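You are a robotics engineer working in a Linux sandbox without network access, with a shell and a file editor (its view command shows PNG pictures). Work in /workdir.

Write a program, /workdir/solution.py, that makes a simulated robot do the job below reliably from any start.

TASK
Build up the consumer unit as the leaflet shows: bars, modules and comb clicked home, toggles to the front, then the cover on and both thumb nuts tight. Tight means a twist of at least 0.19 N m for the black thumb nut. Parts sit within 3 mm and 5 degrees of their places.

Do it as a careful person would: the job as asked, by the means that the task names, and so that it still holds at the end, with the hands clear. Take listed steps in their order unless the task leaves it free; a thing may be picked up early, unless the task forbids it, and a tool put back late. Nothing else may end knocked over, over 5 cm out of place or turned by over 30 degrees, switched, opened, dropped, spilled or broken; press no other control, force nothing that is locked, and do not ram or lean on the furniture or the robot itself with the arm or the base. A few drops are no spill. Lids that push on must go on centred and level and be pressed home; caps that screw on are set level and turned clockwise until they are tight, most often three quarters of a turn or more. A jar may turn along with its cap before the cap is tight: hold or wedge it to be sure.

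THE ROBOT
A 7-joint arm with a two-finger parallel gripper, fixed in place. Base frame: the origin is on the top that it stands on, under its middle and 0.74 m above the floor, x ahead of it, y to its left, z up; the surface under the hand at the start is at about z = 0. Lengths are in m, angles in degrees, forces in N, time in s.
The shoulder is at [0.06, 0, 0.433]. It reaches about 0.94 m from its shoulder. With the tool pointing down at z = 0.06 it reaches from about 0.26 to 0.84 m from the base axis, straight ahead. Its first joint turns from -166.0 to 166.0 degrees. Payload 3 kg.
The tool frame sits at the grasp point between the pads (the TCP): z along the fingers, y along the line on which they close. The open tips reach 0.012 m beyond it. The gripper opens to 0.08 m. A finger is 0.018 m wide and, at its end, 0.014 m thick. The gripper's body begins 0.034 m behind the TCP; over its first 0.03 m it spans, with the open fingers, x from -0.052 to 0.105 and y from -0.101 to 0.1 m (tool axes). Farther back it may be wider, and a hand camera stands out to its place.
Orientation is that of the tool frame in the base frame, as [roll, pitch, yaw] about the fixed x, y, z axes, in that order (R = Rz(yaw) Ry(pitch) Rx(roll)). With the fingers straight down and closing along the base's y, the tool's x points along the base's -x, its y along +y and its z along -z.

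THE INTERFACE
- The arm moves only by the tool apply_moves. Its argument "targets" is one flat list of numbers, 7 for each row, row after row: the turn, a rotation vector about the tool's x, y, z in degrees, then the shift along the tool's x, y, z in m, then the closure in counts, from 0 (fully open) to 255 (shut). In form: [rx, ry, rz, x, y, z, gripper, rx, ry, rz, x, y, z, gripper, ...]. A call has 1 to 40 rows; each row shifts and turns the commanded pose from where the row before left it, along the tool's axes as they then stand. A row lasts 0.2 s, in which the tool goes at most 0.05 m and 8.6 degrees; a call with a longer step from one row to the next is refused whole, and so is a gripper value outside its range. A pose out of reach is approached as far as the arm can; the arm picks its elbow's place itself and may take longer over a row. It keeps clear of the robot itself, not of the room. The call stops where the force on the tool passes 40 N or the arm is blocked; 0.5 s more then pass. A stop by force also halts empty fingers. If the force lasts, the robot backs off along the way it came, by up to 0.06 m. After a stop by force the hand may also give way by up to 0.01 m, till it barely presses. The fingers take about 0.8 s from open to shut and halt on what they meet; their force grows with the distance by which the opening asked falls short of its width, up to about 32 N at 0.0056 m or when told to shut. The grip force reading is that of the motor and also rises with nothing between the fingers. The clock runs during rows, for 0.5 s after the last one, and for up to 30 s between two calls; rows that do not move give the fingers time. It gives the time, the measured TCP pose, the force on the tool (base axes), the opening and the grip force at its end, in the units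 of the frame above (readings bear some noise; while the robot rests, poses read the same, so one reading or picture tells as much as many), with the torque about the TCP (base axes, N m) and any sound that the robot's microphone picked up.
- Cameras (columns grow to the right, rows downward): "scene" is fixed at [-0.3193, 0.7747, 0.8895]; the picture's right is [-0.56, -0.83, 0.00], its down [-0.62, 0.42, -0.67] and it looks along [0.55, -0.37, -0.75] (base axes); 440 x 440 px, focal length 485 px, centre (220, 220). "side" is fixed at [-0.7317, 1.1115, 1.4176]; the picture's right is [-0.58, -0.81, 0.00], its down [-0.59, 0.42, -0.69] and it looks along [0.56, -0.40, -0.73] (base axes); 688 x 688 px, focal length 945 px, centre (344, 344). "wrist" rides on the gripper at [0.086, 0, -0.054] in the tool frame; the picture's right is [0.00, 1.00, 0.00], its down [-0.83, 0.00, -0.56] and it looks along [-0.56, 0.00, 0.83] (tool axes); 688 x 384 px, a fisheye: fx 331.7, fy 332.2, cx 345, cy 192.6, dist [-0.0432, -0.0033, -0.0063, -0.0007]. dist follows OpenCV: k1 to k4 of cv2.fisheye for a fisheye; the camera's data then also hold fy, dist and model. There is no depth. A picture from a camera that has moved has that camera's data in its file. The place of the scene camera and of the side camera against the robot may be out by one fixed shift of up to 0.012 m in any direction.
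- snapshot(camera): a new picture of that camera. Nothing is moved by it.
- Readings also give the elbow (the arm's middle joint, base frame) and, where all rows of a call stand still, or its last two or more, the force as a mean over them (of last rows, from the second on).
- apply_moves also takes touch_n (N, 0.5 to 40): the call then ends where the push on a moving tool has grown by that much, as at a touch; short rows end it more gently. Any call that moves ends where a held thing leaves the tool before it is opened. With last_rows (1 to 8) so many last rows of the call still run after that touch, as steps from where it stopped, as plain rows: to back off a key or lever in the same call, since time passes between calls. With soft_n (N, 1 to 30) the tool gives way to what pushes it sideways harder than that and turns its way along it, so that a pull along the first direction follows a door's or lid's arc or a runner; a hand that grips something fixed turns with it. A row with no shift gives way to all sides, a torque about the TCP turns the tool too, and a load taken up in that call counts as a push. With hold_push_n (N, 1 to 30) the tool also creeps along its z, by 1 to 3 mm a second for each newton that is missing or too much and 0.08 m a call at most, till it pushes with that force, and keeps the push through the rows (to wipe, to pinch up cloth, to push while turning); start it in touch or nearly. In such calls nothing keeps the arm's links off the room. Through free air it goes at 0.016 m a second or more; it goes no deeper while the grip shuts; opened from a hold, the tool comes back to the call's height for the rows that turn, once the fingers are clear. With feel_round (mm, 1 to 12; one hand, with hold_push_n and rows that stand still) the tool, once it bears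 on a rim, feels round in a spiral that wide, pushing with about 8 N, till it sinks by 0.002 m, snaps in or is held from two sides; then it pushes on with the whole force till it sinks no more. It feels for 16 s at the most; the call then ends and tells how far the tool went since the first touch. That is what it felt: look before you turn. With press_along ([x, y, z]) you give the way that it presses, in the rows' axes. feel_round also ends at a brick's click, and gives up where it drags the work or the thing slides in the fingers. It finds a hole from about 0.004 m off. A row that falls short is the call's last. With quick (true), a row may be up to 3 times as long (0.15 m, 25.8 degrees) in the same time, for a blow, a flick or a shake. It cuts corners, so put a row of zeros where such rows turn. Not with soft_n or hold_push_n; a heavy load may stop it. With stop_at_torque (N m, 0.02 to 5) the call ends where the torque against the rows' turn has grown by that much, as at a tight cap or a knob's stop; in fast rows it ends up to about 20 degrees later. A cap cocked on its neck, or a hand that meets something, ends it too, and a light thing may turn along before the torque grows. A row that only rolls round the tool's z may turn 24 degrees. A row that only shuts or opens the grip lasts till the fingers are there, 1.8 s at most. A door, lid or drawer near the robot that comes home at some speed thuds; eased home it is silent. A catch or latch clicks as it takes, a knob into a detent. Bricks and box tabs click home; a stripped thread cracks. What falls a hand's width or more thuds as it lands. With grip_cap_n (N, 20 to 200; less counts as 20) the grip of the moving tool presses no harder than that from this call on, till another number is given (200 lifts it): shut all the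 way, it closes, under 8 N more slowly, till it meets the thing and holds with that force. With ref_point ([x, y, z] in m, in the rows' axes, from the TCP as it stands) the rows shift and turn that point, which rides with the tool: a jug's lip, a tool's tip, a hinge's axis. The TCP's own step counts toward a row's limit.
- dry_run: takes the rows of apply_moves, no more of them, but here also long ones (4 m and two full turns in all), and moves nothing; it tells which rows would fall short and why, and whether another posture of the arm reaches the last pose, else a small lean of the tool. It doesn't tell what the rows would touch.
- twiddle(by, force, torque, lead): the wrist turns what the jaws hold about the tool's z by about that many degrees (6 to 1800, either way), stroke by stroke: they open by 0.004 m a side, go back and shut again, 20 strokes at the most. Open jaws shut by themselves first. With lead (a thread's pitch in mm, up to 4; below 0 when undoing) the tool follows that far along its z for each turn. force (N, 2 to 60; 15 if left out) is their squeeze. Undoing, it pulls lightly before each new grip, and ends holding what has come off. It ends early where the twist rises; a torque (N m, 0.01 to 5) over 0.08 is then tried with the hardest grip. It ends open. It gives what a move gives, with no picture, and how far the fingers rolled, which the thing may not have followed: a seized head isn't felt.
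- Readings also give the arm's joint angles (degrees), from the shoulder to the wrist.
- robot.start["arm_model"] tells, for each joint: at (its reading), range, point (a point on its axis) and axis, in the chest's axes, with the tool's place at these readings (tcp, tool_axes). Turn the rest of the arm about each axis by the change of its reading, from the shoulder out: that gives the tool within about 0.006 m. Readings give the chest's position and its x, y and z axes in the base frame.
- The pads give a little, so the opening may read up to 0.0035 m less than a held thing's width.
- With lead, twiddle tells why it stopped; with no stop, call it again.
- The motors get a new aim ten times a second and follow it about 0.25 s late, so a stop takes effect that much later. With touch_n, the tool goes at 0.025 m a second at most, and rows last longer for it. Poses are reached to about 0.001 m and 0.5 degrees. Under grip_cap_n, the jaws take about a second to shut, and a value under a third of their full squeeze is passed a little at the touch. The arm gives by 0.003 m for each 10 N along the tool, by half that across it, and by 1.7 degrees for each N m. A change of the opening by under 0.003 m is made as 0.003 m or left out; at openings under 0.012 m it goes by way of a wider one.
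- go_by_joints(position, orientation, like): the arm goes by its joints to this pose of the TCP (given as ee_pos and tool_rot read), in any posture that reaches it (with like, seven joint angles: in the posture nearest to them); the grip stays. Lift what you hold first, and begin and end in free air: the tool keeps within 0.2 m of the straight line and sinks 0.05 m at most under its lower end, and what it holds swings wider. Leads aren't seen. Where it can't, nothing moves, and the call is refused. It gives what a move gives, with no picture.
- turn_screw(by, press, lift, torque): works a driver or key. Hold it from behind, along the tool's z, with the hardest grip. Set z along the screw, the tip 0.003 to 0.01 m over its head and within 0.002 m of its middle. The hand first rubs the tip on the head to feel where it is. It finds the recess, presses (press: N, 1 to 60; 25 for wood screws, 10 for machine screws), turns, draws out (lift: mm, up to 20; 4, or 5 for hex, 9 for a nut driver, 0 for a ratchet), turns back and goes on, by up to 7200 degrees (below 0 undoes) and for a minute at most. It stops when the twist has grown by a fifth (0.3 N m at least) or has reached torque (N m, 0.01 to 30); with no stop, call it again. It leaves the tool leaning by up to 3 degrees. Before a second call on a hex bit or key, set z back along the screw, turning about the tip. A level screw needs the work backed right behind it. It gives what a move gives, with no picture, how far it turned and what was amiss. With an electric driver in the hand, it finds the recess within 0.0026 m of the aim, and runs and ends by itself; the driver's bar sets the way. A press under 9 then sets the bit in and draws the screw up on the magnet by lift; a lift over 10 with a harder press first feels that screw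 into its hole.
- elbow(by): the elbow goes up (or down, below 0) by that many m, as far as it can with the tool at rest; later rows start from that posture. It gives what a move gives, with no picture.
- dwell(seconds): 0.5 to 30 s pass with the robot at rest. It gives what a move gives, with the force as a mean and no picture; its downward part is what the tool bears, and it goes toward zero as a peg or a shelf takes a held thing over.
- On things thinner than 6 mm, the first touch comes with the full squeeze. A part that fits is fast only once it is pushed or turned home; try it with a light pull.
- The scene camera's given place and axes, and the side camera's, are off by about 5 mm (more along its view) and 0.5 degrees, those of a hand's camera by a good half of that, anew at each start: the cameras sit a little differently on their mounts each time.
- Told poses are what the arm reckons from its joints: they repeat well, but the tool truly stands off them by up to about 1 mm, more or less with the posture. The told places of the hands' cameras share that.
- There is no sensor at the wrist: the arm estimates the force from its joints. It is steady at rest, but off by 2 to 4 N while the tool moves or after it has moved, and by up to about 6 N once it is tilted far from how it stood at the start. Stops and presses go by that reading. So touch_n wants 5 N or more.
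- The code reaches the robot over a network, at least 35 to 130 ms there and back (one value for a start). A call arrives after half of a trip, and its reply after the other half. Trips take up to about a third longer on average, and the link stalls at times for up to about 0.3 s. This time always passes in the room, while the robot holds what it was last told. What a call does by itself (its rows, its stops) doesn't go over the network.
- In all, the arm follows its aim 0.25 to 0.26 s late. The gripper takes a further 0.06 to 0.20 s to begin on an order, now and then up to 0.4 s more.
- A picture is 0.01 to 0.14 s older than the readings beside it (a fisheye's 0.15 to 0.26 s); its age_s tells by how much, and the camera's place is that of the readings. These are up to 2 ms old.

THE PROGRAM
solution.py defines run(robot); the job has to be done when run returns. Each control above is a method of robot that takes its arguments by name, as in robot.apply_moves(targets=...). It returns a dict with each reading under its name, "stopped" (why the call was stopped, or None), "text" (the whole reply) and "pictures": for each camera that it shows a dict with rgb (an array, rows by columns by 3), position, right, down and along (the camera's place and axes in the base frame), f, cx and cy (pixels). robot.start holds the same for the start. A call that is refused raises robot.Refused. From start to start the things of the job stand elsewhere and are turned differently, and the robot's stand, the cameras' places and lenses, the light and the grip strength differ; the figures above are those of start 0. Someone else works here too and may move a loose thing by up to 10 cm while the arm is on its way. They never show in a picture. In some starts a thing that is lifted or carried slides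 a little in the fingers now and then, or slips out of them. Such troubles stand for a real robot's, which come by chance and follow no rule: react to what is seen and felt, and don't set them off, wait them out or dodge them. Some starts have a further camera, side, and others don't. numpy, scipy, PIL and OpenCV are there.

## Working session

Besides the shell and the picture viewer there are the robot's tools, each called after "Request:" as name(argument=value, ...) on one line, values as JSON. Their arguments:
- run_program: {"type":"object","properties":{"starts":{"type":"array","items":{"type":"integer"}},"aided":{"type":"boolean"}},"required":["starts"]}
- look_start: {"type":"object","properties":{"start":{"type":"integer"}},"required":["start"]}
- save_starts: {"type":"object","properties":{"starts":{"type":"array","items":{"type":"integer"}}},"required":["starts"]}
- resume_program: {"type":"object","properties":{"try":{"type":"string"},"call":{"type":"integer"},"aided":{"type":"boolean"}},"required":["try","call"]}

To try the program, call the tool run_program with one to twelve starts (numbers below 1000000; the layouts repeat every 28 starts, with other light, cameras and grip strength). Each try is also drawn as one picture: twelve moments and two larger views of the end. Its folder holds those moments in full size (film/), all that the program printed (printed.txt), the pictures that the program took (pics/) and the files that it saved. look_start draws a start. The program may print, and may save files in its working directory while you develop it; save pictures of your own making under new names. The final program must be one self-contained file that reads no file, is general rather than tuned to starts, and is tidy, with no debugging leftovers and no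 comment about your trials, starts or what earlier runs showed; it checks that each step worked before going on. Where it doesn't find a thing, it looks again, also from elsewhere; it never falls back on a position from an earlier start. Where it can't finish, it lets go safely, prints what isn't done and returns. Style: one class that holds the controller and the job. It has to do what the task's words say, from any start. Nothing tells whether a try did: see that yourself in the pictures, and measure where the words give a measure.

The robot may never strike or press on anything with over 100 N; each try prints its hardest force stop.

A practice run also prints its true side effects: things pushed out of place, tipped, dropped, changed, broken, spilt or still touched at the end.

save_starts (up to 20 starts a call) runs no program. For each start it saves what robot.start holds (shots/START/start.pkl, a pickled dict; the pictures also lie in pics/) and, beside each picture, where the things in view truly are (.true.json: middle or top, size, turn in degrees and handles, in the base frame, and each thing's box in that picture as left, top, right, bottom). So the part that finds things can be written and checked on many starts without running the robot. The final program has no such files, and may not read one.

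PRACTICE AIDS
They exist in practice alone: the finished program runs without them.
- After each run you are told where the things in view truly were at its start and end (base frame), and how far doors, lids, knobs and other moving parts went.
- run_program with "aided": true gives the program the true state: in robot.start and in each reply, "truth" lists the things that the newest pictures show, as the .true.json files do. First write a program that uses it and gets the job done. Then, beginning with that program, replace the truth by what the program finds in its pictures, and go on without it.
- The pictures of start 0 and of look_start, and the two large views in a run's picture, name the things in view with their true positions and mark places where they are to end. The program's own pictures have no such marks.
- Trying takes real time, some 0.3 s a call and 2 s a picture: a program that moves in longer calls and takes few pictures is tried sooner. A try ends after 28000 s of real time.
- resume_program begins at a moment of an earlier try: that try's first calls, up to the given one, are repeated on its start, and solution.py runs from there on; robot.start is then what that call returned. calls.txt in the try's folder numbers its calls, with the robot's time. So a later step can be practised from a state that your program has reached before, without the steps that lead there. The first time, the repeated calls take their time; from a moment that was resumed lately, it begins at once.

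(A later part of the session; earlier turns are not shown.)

```bash
cd /workdir && sed -n 430,815p dev/p5_job.py
```

```text
            if self.can_follow(way_in + plan.way_down + plan.way_up):
                note("  plan", thing.name, round(plan.cost, 2), to_polar(plan.T).round(2), round(plan.gap, 3), "seat" if plan.stage is None else flat(plan.stage.T), (plan.way_down[-2] - plan.T)[:3, 3] * 1e3, (plan.way_up[0] - plan.T)[:3, 3] * 1e3)  #DBG
                return plan
        return None

    # ------------------------------------------------------------ handling

    def approach(self, thing, goal):
        """Brings the open hand over a thing and takes a close look; gives the plan for taking it."""
        above = None
        for _ in range(7):
            plan = self.plan(thing, goal)
            if plan is None:
                raise Blocked(f"the hand cannot get at the {thing.name}")
            self.aim = plan.T
            if above is not None and alike_poses(above, plan.above, 0.012, 16):
                return plan
            self.closure, above = closure_for(plan.gap), plan.above
            if not alike_poses(self.tool, above, 0.04, 30):
                self.move(plan.top)
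            self.follow([above])
            if not self.review(thing):
                self.find_again(thing)
                above = None
        raise RuntimeError(f"the {thing.name} does not stay in sight")

    def grasp(self, thing, goal):
        plan = self.approach(thing, goal)
        self.set_gap(plan.gap)
        self.follow(plan.way_down, 0.015, touch_n=12)
        self.set_gap(0)
        if abs(self.gap - plan.width) > 0.004:
            raise RuntimeError(f"the fingers closed to {self.gap * 1000:.0f} mm on the {thing.name}")
        thing.in_hand, thing.width, self.held = inv(self.tool) @ thing.T, self.gap, thing
        thing.in_hand[1, 3], thing.views, self.aim = (inv(plan.T) @ thing.T)[1, 3], [], None
        return plan

    def take(self, thing, goal):
        plan = self.grasp(thing, goal)
        self.follow(plan.way_up, 0.025)
        self.straighten_arm()
        return plan

    def fit_in_hand(self, view):
        """Measures how the held thing sits between the pads; it may have slid or swung there."""
        thing, tool, bodies = self.held, self.tool, self.bodies()
        starts = [pose([x, 0, z], turn(a, Y)) for x, z, a in product((0, -0.008, 0.008), (0, 0.008), (0, -15, 15, -30, 30))]
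        fits = []
        for start in starts:
            T, quality = settle(thing.shape, tool @ start @ thing.in_hand, [view], bodies, (4, 0.5, 4, 1, 6, 1), tool)
            fits.append((T, quality - 0.05 * bool(fits)))
            if fits[0][1] > 0.5:
                break
        thing.T, quality = max(fits, key=lambda fit: fit[1])
        note("   in hand", six(thing.in_hand @ inv(inv(tool) @ thing.T)), round(quality, 2), round(fits[0][1], 2) if len(fits) > 1 else "")  #DBG
        thing.in_hand = inv(tool) @ thing.T

    def let_go(self):
        """Takes the push off, opens the fingers and lifts them clear."""
        give = 0.0003 * self.reading["wrist_force"][2]
        if give > 0.002:
            self.send(rows_along([self.tool, shifted(self.tool, (give - 0.001) * UP)], self.closure))
        self.held = None
        self.set_gap(self.gap + 0.012)
        self.follow([shifted(self.tool, 0.05 * UP)], 0.025)

    def put_down(self, stage):
        """Stands the held thing on the table, to be taken anew."""
        thing = self.held
        self.aim = stage.T @ inv(thing.in_hand)
        self.move(shifted(self.aim, 0.03 * UP))
        self.fit_in_hand(self.look())
        T = stage.T @ inv(thing.in_hand)
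        T = lifted(self.load(), T if alike_poses(T, self.aim, 0.02, 15) else self.aim, 0)
        self.follow([shifted(T, 0.01 * UP)], 0.015)
        self.send(rows_along([self.tool, shifted(T, -0.002 * UP)], self.closure, 0.002), touch_n=6)
        self.let_go()
        thing.T, thing.rest, self.aim = stage.T, stage.rest, None
        thing.stages.append(stage.frame)

    def set_aside(self, thing):
        """Moves a thing to a place with room round it."""
        self.put_down(self.take(thing, None).stage)

    def drags(self, thing):
        """Ways to draw a thing to where it can be taken: the way down onto it, and the shift."""
        hand, bodies, alone = self.load(0), self.bodies(thing), [(thing.shape, np.eye(4))]
        grips = [(T, grip.width) for grip, T, rise in grips_at(thing.kind, thing.T) if T[2, 2] < -0.997]
        needed = room(alone, thing.T, bodies, 0.003, False) - 0.001
        touches = []
        for (roll, pitch), heading in product(DRAG_LEANS, range(0, 360, 20)):
            T = tool_down(middle(thing.shape, thing.T), heading) @ pose(axes=turn(1, [roll, pitch, 0]))
            while room(hand, T, [(thing.shape, thing.T)]) < 0:
                T = shifted(T, 0.002 * UP)
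            if within_reach(T) and not self.misgivings(T) and room(hand, T, bodies, 0.004) >= 0.004:
                touches.append(T)
        for length, angle in product((0.03, 0.06, 0.1, 0.15, 0.22, 0.3), range(0, 360, 15)):
            shift = length * self.unit.T[:3, :3] @ turn(angle) @ X
            steps = np.linspace(0, 1, int(length * 200))[1:, None] * shift
            if (any(norm(spot - middle(thing.shape, thing.T) - shift) < inland - 0.05 for spot, inland in self.spots)
                    and all(room(alone, shifted(thing.T, s), bodies, 0.003, False) >= needed for s in steps)
                    and any(self.at_ease(shifted(T, shift), width, bodies) for T, width in grips)):
                for T in touches:
                    if within_reach(shifted(T, shift)) and all(room(hand, shifted(T, s), bodies, 0.004) > 0.003 for s in steps[::2]):
                        way = self.way_out(T, hand, self.bodies(), 0)
                        if way:
                            yield way[::-1] + [T], shift

    def drag(self, thing):
        """Draws a thing into the open with the shut fingertips pressed on it; tells whether there was a way."""
        for way, shift in islice(self.drags(thing), 20):
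            if self.can_follow(arc(self.tool, way[0])[::-3][::-1] + way + [shifted(way[-1], shift)]):
                note("  drag", thing.name, to_polar(way[-1]), shift * 1e3, flat(thing.T))  #DBG
                self.closure, self.aim = 255, way[-1]
                self.move(way[0])
                self.follow(way[1:-1] + [shifted(way[-1], 0.005 * UP)], 0.015, touch_n=12)
                self.send(rows_along([self.tool, shifted(way[-1], -0.006 * UP)], 255, 0.001), touch_n=6)
                self.send(rows_along([self.tool, shifted(self.tool, shift)], 255, 0.006), hold_push_n=8)
                self.rise(0.17)
                self.aim = None
                self.find_again(thing)
                return True
        return False

    def make_room(self, thing):
        """Sets aside the nearest neighbour of a thing that can be taken, or else draws the thing away."""
        def distance(other):
            return clearance(thing.shape, thing.T, [(other.shape, other.T)], 0.08)

        loose = [other for other in self.loose_things() if other is not thing and other is not self.cover and distance(other) < 0.08]
        for other in sorted(loose, key=distance):
            if self.plan(other, None):
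                return self.set_aside(other)
        self.drag(thing)

    def bring_out_nuts(self):
        """Sets aside the nuts that could not be taken from above with the cover on."""
        cover = self.cover
        for nut in [thing for thing in self.loose_things() if thing.name == "thumb nut"]:
            on_table, cover.T = cover.T, self.unit.T @ place_of(STEPS[-3])
            later = self.plan(nut, place_of(STEPS[-1]))
            cover.T = on_table
            if (later is None or later.seat is None) and self.plan(nut, None):
                self.set_aside(nut)

    def fetch(self, thing, goal):
        """Takes a thing so that it can be fitted; gives its pose in the unit."""
        for _ in range(6):
            plan = self.take(thing, goal)
            if plan.seat is not None:
                return plan.seat
            self.put_down(plan.stage)
        raise RuntimeError(f"no grip suits the {thing.name}")

    def unit_near(self, view, seat, part):
        """The unit's pose as this view shows it round a seat, free of the arm's own errors."""
        frame = pose(apply(self.unit.T, seat[:3, 3]))
        return fit_edges(self.unit.shape, self.unit.T, [view], self.bodies(self.unit) + part,
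                         (1, 1, 0.7, 0.15, 0.15, 0.3), (2, 1.2, 0.8), frame)[0]

    def come_over(self, seat):
        """Brings the held thing high over its seat, and makes sure of the unit's place."""
        thing, unit = self.held, self.unit
        for _ in range(3):
            self.move(unit.T @ shifted(seat, UP * (thing.kind.hover + 0.06)) @ inv(thing.in_hand))
            view = self.look()
            self.fit_in_hand(view)
            others = self.bodies(unit) + [(thing.shape, thing.T)]
            T, quality = settle(unit.shape, unit.T, [view], others, (3, 3, 0, 0, 0, 1))
            note("   unit", six(inv(unit.T) @ T), round(quality, 2))  #DBG
            if quality > 0.35:
                unit.T = T
                return
            self.find_again(unit)
        raise RuntimeError("the unit does not match its pictures")

    def line_up(self, seat):
        """Brings the held thing right over its seat; gives the seat's pose as last seen."""
        self.come_over(seat)
        thing, seen, share = self.held, self.unit.T, 1
        hover, foot = shifted(seat, thing.kind.hover * UP), thing.shape.corners[thing.shape.corners[:, 2] < 0.001]
        for _ in range(6):
            goal = seen @ hover @ inv(thing.in_hand)
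            if goal[2, 2] > -np.cos(np.radians(15)) or room(self.load()[:1], shifted(goal, -thing.kind.hover * UP), self.bodies()) < 0:
                raise RuntimeError(f"the {thing.name} has slid too far in the fingers")
            self.follow([between(self.tool, goal, share)], 0.015)
            view = self.look()
            self.fit_in_hand(view)
            seen = self.unit_near(view, seat, [(thing.shape, thing.T)])
            error = inv(seen @ hover) @ thing.T
            miss = np.abs(apply(error, foot) - foot)[:, :2].max()
            note("   error", six(error), round(miss * 1000, 2), "unit", six(inv(self.unit.T) @ seen))  #DBG
            if miss < thing.kind.play:
                break
            share = 0.7 if miss < 0.002 else 1
        return seen @ seat

    def lower(self, target, force, beyond=0.003, step=0.002):
        """Lowers the held thing till it bears with this force; gives its height over the target."""
        end = shifted(self.tool, -((self.held.T - target)[2, 3] + beyond) * UP)
        self.send(rows_along([self.tool, end], self.closure, step), touch_n=force)
        note("   lowered", six(inv(target) @ self.held.T), self.reading["wrist_force"], self.reading.get("heard"))  #DBG
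        return (self.held.T - target)[2, 3]

    def clicked(self):
        return any(sound in str(self.reading.get("heard")) for sound in ("snap", "click"))

    def press(self, target):
        """Presses on the held thing, harder and harder; tells whether it clicked."""
        if not self.clicked():
            self.lower(target, 26, 0.008, 0.001)
        for feel in ({}, dict(feel_round=2)):
            if not self.clicked():
                self.send(self.still(8), hold_push_n=30, **feel)
                note("   pressed", feel, flat(self.tool), self.reading["wrist_force"], self.reading.get("heard"))  #DBG
        return self.clicked()

    def click_in(self, seat):
        """Presses the held thing home."""
        for _ in range(3):
            target = self.line_up(seat)
            if self.lower(target, 8) > 0.007:
                self.send(self.still(6), hold_push_n=8, feel_round=2)
                note("   felt", six(inv(target) @ self.held.T), self.reading["stopped"])  #DBG
            if (self.held.T - target)[2, 3] < 0.007 and self.press(target):
                return self.let_go()
            self.follow([shifted(self.tool, 0.03 * UP)], 0.01)
        raise RuntimeError(f"the {self.held.name} does not click home")

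    def put_cover_on(self, seat):
        for _ in range(3):
            target = self.line_up(seat)
            if self.lower(target, 6) > 0.004:
                self.send(self.still(8), hold_push_n=10, feel_round=4)
                note("   felt", six(inv(target) @ self.held.T), self.reading["stopped"])  #DBG
            if self.lower(target, 8) < 0.004:
                return self.let_go()
            self.follow([shifted(self.tool, 0.04 * UP)], 0.01)
        raise RuntimeError("the cover does not go over its studs")

    def screw_on(self, seat):
        """Pushes and turns the held nut down its stud till it cannot fall off, and tightens it."""
        for _ in range(3):
            target = self.line_up(seat)
            self.lower(target, 6)
            self.send(self.still(6), hold_push_n=8, feel_round=3)
            note("   felt", six(inv(target) @ self.held.T), self.reading["stopped"], self.reading["wrist_force"])  #DBG
            roll = np.clip(to_polar(self.tool)[3] + 110, 0, 200)
            self.send([[0, 0, roll / 25, 0, 0, 0, self.closure]] * 25, hold_push_n=6)
            note("   rolled", roll, six(inv(target) @ self.held.T), self.reading["stopped"], self.reading["wrist_force"])  #DBG
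            if (self.held.T - target)[2, 3] < 0.009:
                return self.tighten(target)
            self.follow([shifted(self.tool, 0.03 * UP)], 0.01)
        raise RuntimeError("the thumb nut does not go onto its stud")

    def tighten(self, target):
        """Turns the nut between the fingers till the twist has risen twice in a row."""
        self.held, stops = None, 0
        self.set_gap(self.gap + 0.014)
        for _ in range(8):
            self.follow(arc(self.tool, tool_down(target[:3, 3] + 0.017 * UP, bearing(outward(target)) + 90)), 0.01)
            self.reading = self.robot.twiddle(by=900, force=30, torque=TIGHT, lead=1.0)
            note("   twiddle", self.reading["stopped"], self.reading["fingers rolled"], (self.tool - target)[:3, 3] * 1e3, to_polar(self.tool)[3:], self.gap, self.reading["joint angles"])  #DBG
            if self.gap < 0.02:
                break
            self.closure = closure_for(self.gap)
            stops = stops + 1 if "torque" in str(self.reading["stopped"]) else 0
            if stops == 2:
                return self.follow([shifted(self.tool, 0.05 * UP)], 0.025)
        raise RuntimeError("the thumb nut does not get tight")

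    def finish_in_place(self, thing, seat):
        """Presses home or tightens a thing that already sits in its place."""
        self.grasp(thing, seat)
        if thing.name == "thumb nut":
            return self.tighten(self.unit.T @ seat)
        if thing.name != "cover":
            self.press(self.unit.T @ seat)
        self.let_go()

    def check_seated(self, thing, seat):
        """Makes sure that a part sits in its place; from then on it counts as a part of the unit."""
        view = self.look()
        seen = self.unit_near(view, seat, [(thing.shape, self.unit.T @ seat)])
        others = self.bodies(thing, self.unit) + [(self.unit.shape, seen)]
        thing.T, quality = settle(thing.shape, seen @ seat, [view], others, (2, 2, 2, 2, 2, 2))
        note("   seated", six(inv(seen @ seat) @ thing.T), round(quality, 2))  #DBG
        if quality < 0.25 or not alike(thing, thing.T, seen @ seat, 0.004, 5):
            raise RuntimeError(f"the {thing.name} does not sit in its place")
        self.unit.shape = joined(self.unit.shape, thing.shape, seat[:3, 3])
        self.things = [other for other in self.things if other is not thing]

    # ------------------------------------------------------------ the job

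    def back_off(self):
        """Gets the hand out of whatever it was doing; what it holds goes back on the table."""
        if not self.held:
            self.set_gap(min(0.08, self.gap + 0.012))
        self.rise(0.17)
        self.straighten_arm()
        if self.held:
            thing = self.held
            self.fit_in_hand(self.look())
            tool = inv(thing.in_hand)
            stage = self.stage_for(thing, tool, thing.width, {}, rests_for(thing.kind, tool, thing.width, -0.008))
            if stage is None:
                raise RuntimeError(f"there is no place for the {thing.name}")
            self.put_down(stage)

    def leave(self):
        """Ends with an empty hand, clear of everything."""
        with suppress(RuntimeError):
            self.back_off()
        if self.held:
            down = rows_along([self.tool, shifted(self.tool, -self.tool[2, 3] * UP)], self.closure, 0.01)
            with suppress(RuntimeError):
                self.send(down, touch_n=6)
                self.let_go()
        self.rise(0.25)

    def seat_under(self, thing, goal):
        """The thing's pose in the unit, if it sits at its goal already."""
        slack = 0.004 * UP if thing.name == "thumb nut" else 0
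        seats = (goal @ pose(axes=turn(angle)) for angle in thing.kind.turns)
        return next((seat for seat in seats
                     if alike_poses(thing.T, shifted(self.unit.T @ seat, slack), 0.003 + norm(slack), 10)), None)

    def fit(self, step):
        name, goal = step[0], place_of(step)
        install = {"cover": self.put_cover_on, "thumb nut": self.screw_on}.get(name, self.click_in)
        thing = min((thing for thing in self.things if thing.name == name),
                    key=lambda t: abs(stretch(tool_down(t.T[:3, 3], 0)) - 0.5) if t.known else np.inf)
        trouble = None
        for attempt in range(ATTEMPTS):
            note("==", step, attempt, self.reading["time_s"], self.reading["joint angles"]); checkpoint(self)  #DBG
            try:
                if trouble:
                    self.back_off()
                self.straighten_arm()
                if self.lost and self.lost is not thing:
                    with suppress(RuntimeError):
                        self.find_again(self.lost)
                self.lost = None
                if trouble or not thing.known:
                    self.find_again(thing)
                seat = self.seat_under(thing, goal)
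                if seat is not None:
                    self.finish_in_place(thing, seat)
                else:
                    if isinstance(trouble, Blocked) and not self.plan(thing, goal):
                        self.make_room(thing)
                    if name == "cover" and attempt < 3:
                        self.bring_out_nuts()
                    seat = self.fetch(thing, goal)
                    install(seat)
                return self.check_seated(thing, seat)
            except RuntimeError as error:
                trouble = error
                if self.aim is not None:
                    self.misses, self.aim = self.misses + [self.aim], None
                print(f"Setback: {trouble}.")
                note("SETBACK", trouble)  #DBG
        raise RuntimeError(f"the {name} could not be fitted")

    def run(self):
        steps = list(STEPS)
        try:
            self.find_everything()
            while steps:
                self.fit(steps[0])
                steps.pop(0)
        except (RuntimeError, self.robot.Refused) as trouble:
            print(f"Stopped: {trouble}. Not fitted: {', '.join(name for name, _ in steps)}.")
            note("STOPPED", trouble)  #DBG
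        else:
            print("The consumer unit is built up.")
        self.leave()


def run(robot):
    Job(robot).run()
```

```bash
cd /workdir && cat dev/fall.py dev/build.py dev/dbg.py dev/tool.py dev/ed.py; cat dev/sum.py dev/ch.py
```

```text
# offline: how many regrips from random fallen poses
exec(open('/workdir/dev/tool.py').read())
note=lambda *a:None
rng=np.random.default_rng(int(sys.argv[1])); steps=eval(sys.argv[3]) if len(sys.argv)>3 else [0,1,2,4,8,10,11,13,14]
for it in range(int(sys.argv[2])):
    s=int(rng.integers(28)); k=steps[it%len(steps)]; job=fitted(truejob(s),k); name=STEPS[k][0]; goal=place_of(STEPS[k])
    th=next(t for t in job.things if t.name==name); a=th.T[:3,3].copy(); b=(job.unit.T@goal)[:3,3]*[1,1,0]
    while True:
        th.rest=th.kind.rests[rng.integers(len(th.kind.rests))]
        th.T=pose(a+(b-a)*rng.random()+np.r_[rng.normal(0,.04,2),0],turn(rng.uniform(0,360)))@th.rest.T
        if clearance(th.shape,th.T,job.bodies(th))>0: break
    out=f'{s} {name} {(middle(th.shape,th.T)*1e3).round()[:2]} r{th.rest.rank}'; t0=time.time(); worst=0
    for n in range(8):
        t1=time.time(); p=job.plan(th,goal); worst=max(worst,time.time()-t1)
        if p is None:
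            d=next(job.drags(th),None)
            out+=' BLOCKED' if d is None else f' drag{norm(d[1])*1e3:.0f}'
            if d is None: break
            th.T=shifted(th.T,d[1]); continue
        if p.stage is None: out+=' seat'; break
        th.T,th.rest=p.stage.frame@p.stage.rest.T,p.stage.rest; th.stages.append(p.stage.frame); out+=f' >{th.rest.rank}'
    print(out,f'{time.time()-t0:.0f}s/{worst:.0f}',flush=True)
import sys,re
D='/workdir/dev/'
parts=[open(D+f).read().strip('\n') for f in ('p1_geo.py','p2_vis.py','p2b_find.py','p3_path.py','p4_kinds.py','p5_job.py')]
src='\n\n\n'.join(parts)+'\n'
dev=src+open(D+'dbg.py').read()
open(D+'devsol.py','w').write(dev)
seed=([a for a in sys.argv if a.isdigit()]+['0'])[0]
dev=dev.replace("MODE = ''",f"MODE = '{' '.join(sys.argv[1:])}'; SEED = {seed}")
if 'final' in sys.argv: dev=''.join(l for l in src.splitlines(True) if '#DBG' not in l)
open('/workdir/solution.py','w').write(dev)
compile(dev,'s','exec'); print(len(dev.splitlines()),'lines')


# ---- development harness
import resource, pickle, time, traceback, os
np.set_printoptions(precision=2, suppress=True, linewidth=170)
_notes = []
def note(*a):
    _notes.append(' '.join(str(x) for x in a))
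    if os.environ.get('ECHO'): print(_notes[-1])
    else: open('notes.txt', 'a').write(_notes[-1] + '\n')
def six(T): return np.r_[T[:3, 3] * 1e3, rotation_vector(T[:3, :3])].round(2)
def flat(T): return (int(round(T[0, 3] * 1e3)), int(round(T[1, 3] * 1e3)), int(round(T[2, 3] * 1e3)), int(round(bearing(T[:2, 0]))))
_states = []
def checkpoint(job):
    _states.append(dict(call=len(job.robot.log), mount=job.mount, wood=job.wood, closure=job.closure, spots=job.spots,
        known=[t.known for t in job.things],
        things=[(t.name, None if t.T is None else t.T.copy(), [r is t.rest for r in t.kind.rests + [ASKEW]].index(True)) for t in job.things]))
    note('   call', len(job.robot.log), 'cpu', round(time.process_time()))
class Proxy:
    def __init__(s, robot): s._r = robot; s.start = robot.start; s.Refused = robot.Refused; s.log = []
    def __getattr__(s, name):
        def f(**k):
            try: r = getattr(s._r, name)(**k)
            except s.Refused as e:
                s.log.append((name, k, e.args)); note('REFUSED', name, e); raise
            s.log.append((name, k, {**r, 'pictures': {c: {a: b for a, b in p.items() if a != 'rgb'} for c, p in (r.get('pictures') or {}).items()}}))
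            if name == 'snapshot': note('   [pic', sum(n == 'snapshot' for n, _, _ in s.log) - 1, ']')
            elif r.get('heard'): note('   heard', r['heard'])
            return r
        return f
def run(robot):
    p = Proxy(robot)
    try: Job(p).run()
    except Exception:
        note(traceback.format_exc()); print(traceback.format_exc()[-600:])
    finally:
        if not os.environ.get('ECHO'):
            open('notes.txt', 'w').write('\n'.join(_notes) + '\n')
            pickle.dump(dict(start=robot.start, log=p.log, states=_states), open('rec.pkl', 'wb'))
            print('time', p.log[-1][2].get('time_s') if isinstance(p.log[-1][2], dict) else None, 'calls', len(p.log), 'cpu', round(time.process_time()), 'MB', resource.getrusage(0).ru_maxrss // 1000)
MODE = ''
if 'survey' in MODE:
    def _fit(self, step):
        checkpoint(self); raise RuntimeError('survey only')
    Job.fit = _fit
if 'chaos' in MODE:
    _take = Job.take
    def _chaos_take(self, thing, goal):
        plan = _take(self, thing, goal)
        if not hasattr(self, 'rng'): self.rng = np.random.default_rng(int(self.wood.sum() * 1000) + SEED)
        rng = self.rng
        if rng.random() < (0.75 if not hasattr(thing, 'dropped') else 0.1):
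            thing.dropped = True
            way = []
            if rng.random() < 0.6:
                end = self.unit.T @ shifted(plan.seat, 0.08 * UP) if plan.seat is not None else shifted(plan.stage.T, 0.03 * UP)
                way = sum(self.route(end @ inv(thing.in_hand)), [])
                way = way[:int(len(way) * rng.random())]
            T = (way[-1] if way else self.tool) @ pose(axes=turn(rng.uniform(-20, 20) * (thing.name != 'cover'), Y) @ turn(rng.uniform(-8, 8), X))
            way.append(T)
            rows = rows_along([self.tool] + way, 255)
            c = closure_for(self.gap + 0.008)
            rows += [[0, 0, 0, *rng.uniform(-0.01, 0.01, 2), 0, c]] * 4 + [[0] * 6 + [c]] * 3 + [[0] * 6 + [255]]
            note('CHAOS', thing.name, flat(T))
            self.closure = 255
            self.send(rows)
        return plan
    Job.take = _chaos_take
import os,sys,pickle,glob; os.environ['ECHO']='1'
sys.path.insert(0,'/workdir/dev')
exec(open('/workdir/dev/devsol.py').read())
from vw import mont,up
def rec(run):
    d=f'/workdir/runs/{run}'; R=pickle.load(open(d+'/rec.pkl','rb'))
    fs=sorted(glob.glob(d+'/pics/*_wrist.png'),key=lambda f:int(f.split('/')[-1].split('_')[0])); snaps=[r for n,_,r in R['log'] if n=='snapshot']
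    for f,r in zip(fs[len(fs)-len(snaps):],snaps): r['pictures']['wrist']['rgb']=cv2.imread(f)[...,::-1].copy()
    return R
def toolof(r): return pose(r['ee_pos'],Rotation.from_euler('xyz',r['tool_rot'],degrees=True).as_matrix())
def pics(R):
    out=[]; last=R['start']
    for i,(n,k,r) in enumerate(R['log']):
        if n=='snapshot': out.append(Record(pic=r['pictures']['wrist'],read=last,call=i,truth=r.get('truth')))
        elif isinstance(r,dict) and 'ee_pos' in r and n!='dry_run': last=r
    return out
def viewof(p,wood,mount): return make_view(p.pic,wood,mount,[(hand_shape(round(p.read['finger_gap']+.002,3)),toolof(p.read))])
def overlay(view,bodies,k=2,others=[],col=(255,0,255)):
    im=cv2.resize(np.clip(view.image,0,255).astype(np.uint8),None,fx=k,fy=k,interpolation=cv2.INTER_CUBIC)
    for j,(sh,T) in enumerate(bodies):
        i=visible_edges(view,sh,T,others+[b for m,b in enumerate(bodies) if m!=j])[0]
        for u,v in project(view,apply(T,sh.points[i])): cv2.circle(im,(int((u+.5)*k),int((v+.5)*k)),0 if k<2 else 1,col,-1)
    return im[...,::-1]
def show(ims,nc=2,name='m'): cv2.imwrite(f'/workdir/v/{name}.png',mont(ims,nc))
class Replay:
    class Refused(Exception): pass
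    def __init__(s,R,stop=None): s.start=R['start']; s.log=R['log']; s.i=0; s.stop=stop
    def __getattr__(s,name):
        def f(**k):
            if s.i==s.stop or s.i>=len(s.log): raise KeyboardInterrupt
            n,kk,r=s.log[s.i]; s.i+=1
            if n!=name: print('diverged',s.i,n,name); raise KeyboardInterrupt
            return r
        return f
def restore(R,k):
    """Job as at checkpoint k, fed from the record."""
    st=R['states'][k]; rp=Replay(R); job=Job(Proxy(rp)); job.mount,job.wood,job.closure=st['mount'],st['wood'],st['closure']
    left=list(job.things); job.things=[]
    for name,T,ri in st['things']:
        t=next(t for t in left if t.name==name); left=[x for x in left if x is not t]; t.T=T; t.rest=(t.kind.rests+[ASKEW])[ri]; t.known=st["known"][len(job.things)] if "known" in st else T is not None; job.things.append(t)
    for name,place in STEPS[:len(left)]: job.unit.shape=joined(job.unit.shape,KINDS[name].shape,np.divide(place,1000))
    if 'spots' in st: job.spots=st['spots']
    elif k: job.spots=restore(R,0).spots
    else: job.map_table([viewof(p,job.wood,job.mount) for p in pics(R)[:12]])
    rp.i=st['call']; job.robot.log=list(R['log'][:st['call']]); job.reading=[r for n,_,r in R['log'][:st['call']] if n not in('snapshot','dry_run')][-1]
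    return job
def survey015(s):
    L=pickle.load(open(f'/workdir/runs/015_start{s}/log.pkl','rb')); T=pickle.load(open(f'/workdir/runs/015_start{s}/truth.pkl','rb'))
    return [Record(pic=l['pic'],read=l['read']) for l in L],T
def calls(R,a,b):
    for i,(n,k,r) in enumerate(R['log'][a:b],a):
        if n in('snapshot',): continue
        if n=='dry_run': print(i,'dry',r['text'][:200]); continue
        print(i,n[:5],len(k.get('targets',[]))//7,{a:b for a,b in k.items() if a!='targets'} or '',r['time_s'],(toolof(r)[:3,3]*1e3).round(1),to_polar(toolof(r))[3:].round(1),r['wrist_force'],r['finger_gap'],np.round(r['joint angles']).astype(int),(r['stopped'] or '')[:160],{x:r[x] for x in r if 'reach' in x or 'heard' in x} or '')
NAMES={'consumer unit':'unit','white front cover':'cover','blue neutral bar':'neutral bar','green earth bar':'earth bar','orange busbar comb':'comb','black thumb nut':'thumb nut'}
def layout(s):
    import json
    best={}
    for f in glob.glob(f'/workdir/shots/{s}/pics/*.true.json'):
        d=json.load(open(f)); d=d if isinstance(d,list) else d.get('things',d)
        for t in d: best[(t['name'],tuple(t['centre']))]=t
    return list(best.values())
def tpose(t):
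    T=pose([*t['centre'][:2],0],turn(t['yaw']))
    return T@pose([0,-.0075,0]) if 'comb' in t['name'] else T
def truejob(s):
    job=Job(Record(start=dict(ee_pos=[.45,0,.3],tool_rot=[180,0,180],finger_gap=.08)))
    for t in layout(s):
        th=[x for x in job.things if x.name==NAMES.get(t['name'],t['name']) and x.T is None]
        if th: th[0].T=tpose(t); th[0].known=True
    job.things[2].T=job.unit.T@pose([0,.16,0]); job.things[2].T=job.things[2].T@pose(axes=job.things[2].rest.T[:3,:3])
    job.things[2].known=True; job.can_follow=lambda p:True; a=round(bearing(job.unit.T[:2,1])/45)*45; job.spots=[]
    for x,y in product(np.arange(-.15,1,.04),np.arange(-.8,.95,.04)):
        p=np.array([x,y,0]); q=turn(-a)@p; w=min(q[0]+.1,.79-q[0],q[1]+.42,1-q[1])
        if w>.06 and .3<norm((p-SHOULDER)[:2])<.62: job.spots.append((p,w))
    return job
_ps=paint_share
def paint_share(views,paint,points): return _ps(views,paint,points) if len(views) else np.ones(np.shape(points)[:-1])
def fitted(job,n):
    for name,place in STEPS[:n]:
        t=next(t for t in job.things if t.name==name); job.things=[x for x in job.things if x is not t]
        job.unit.shape=joined(job.unit.shape,KINDS[name].shape,np.divide(place,1000))
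    return job
def sub(f,a,b):
    p='/workdir/dev/'+f; s=open(p).read()
    assert s.count(a)==1,(f,s.count(a),a[:60]); open(p,'w').write(s.replace(a,b))
def method(name,text,f='p5_job.py'):
    import re
    p='/workdir/dev/'+f; s=open(p).read()
    m=re.search(r'^    def '+name+r'\(.*?(?=^    def |^    @|^    # -----|^def |\Z)',s,re.S|re.M); assert m,name
    tail='\n\n\n' if s[m.end():].startswith('def ') else '\n\n'
    open(p,'w').write(s[:m.start()]+(text.strip('\n')+tail if text.strip() else '')+s[m.end():])
def func(f,name,text):
    import re
    p='/workdir/dev/'+f; s=open(p).read()
    m=re.search(r'^def '+name+r'\(.*?(?=^[A-Za-z#@]|\Z)',s[:],re.S|re.M)
    m=re.search(r'^def '+name+r'\(.*?\n(?=^[A-Za-z#@]|\Z)',s,re.S|re.M); assert m,name
    open(p,'w').write(s[:m.start()]+(text.strip('\n')+'\n\n\n' if text.strip() else '')+s[m.end():])
import sys,glob,re
for d in sorted(glob.glob(f'/workdir/runs/{sys.argv[1]}_start*')):
    L=open(d+'/notes.txt').read().splitlines(); print('##',d.split('/')[-1],'straighten',sum('straightening' in l for l in L),'dry',sum('dry:' in l for l in L),'staged',end=' ')
    print(sorted({l.split()[1] for l in L if l.startswith('  plan') and 'seat' not in l}))
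    step=''
    for l in L:
        if l.startswith('=='): step=l[3:].split(')')[0][1:22]
        if re.search('SETBACK|STOPPED|REFUSED|Traceback|neighbour|pressed|thud|crack',l) or 'stopped:' in l and 'it sank' not in l: print('  ',step,'|',l.strip()[:130])
# condensed recovery story
import sys,re
for run in sys.argv[1:]:
    L=open(f'/workdir/runs/{run}/notes.txt').read().splitlines(); out=[]; cur=None; last=None; fresh=False
    print('##',run)
    def flush():
        global last
        if last: cur.append(last); last=None
    for l in L:
        if l.startswith('=='):
            m=re.match(r"== \('(.*?)', .*?\)\) (\d+) ([\d.]+)",l)
            if m[2]=='0':
                if cur is not None: flush()
                cur=[f'{m[1]}@{float(m[3]):.0f}:']; out.append(cur)
            continue
        if cur is None: continue
        if '[pic' in l: pic=l.split()[1]
        if l.startswith('  plan'):
            m=re.match(r'  plan (.*?) (-?[\d.]+) \[(.*?)\] ([\d.]+) (seat|\(.*?\))',l); p=list(map(float,m[3].split()))
            last=('' if cur[0].startswith(m[1]) else m[1][:5]+':')+f'g{float(m[4])*1e3:.0f}/{(p[4]**2+p[5]**2)**.5:.0f}>'+(m[5] if m[5]=='seat' else 'z'+m[5].split(',')[2].strip())
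        elif l.startswith('   in hand'): flush()
        elif l.startswith('CHAOS'): flush(); cur.append('DROP')
        elif l.startswith('SETBACK'):
            flush(); fresh=True
            if cur[-1]!='DROP': cur.append('!'+re.sub(r'the |hand |\w+ (breaker|bar|module|nut|isolator) ?','',l[8:])[:28]+'!')
        elif l.startswith('  search') and fresh:
            m=re.search(r'\[\((.*?), \((.*?), (.*?), (.*?), .*?\), (\d+), (\d)\)',l); fresh=False
            cur.append(f'<p{pic} {m[1]} {m[2]},{m[3]},{m[4]} t{m[5]} r{m[6]}>' if m else '<none>')
        elif 'heard thud' in l and cur[-1]!='DROP': cur.append('THUD')
        elif re.match(r'STOPPED|SKIP|  neighbour|straightening|Traceback|REFUSED|  drag',l) or 'limit at' in l: cur.append(l.strip()[:32].upper())
    flush()
    for c in out:
        if len(c)>2: print(' '.join(c))
```

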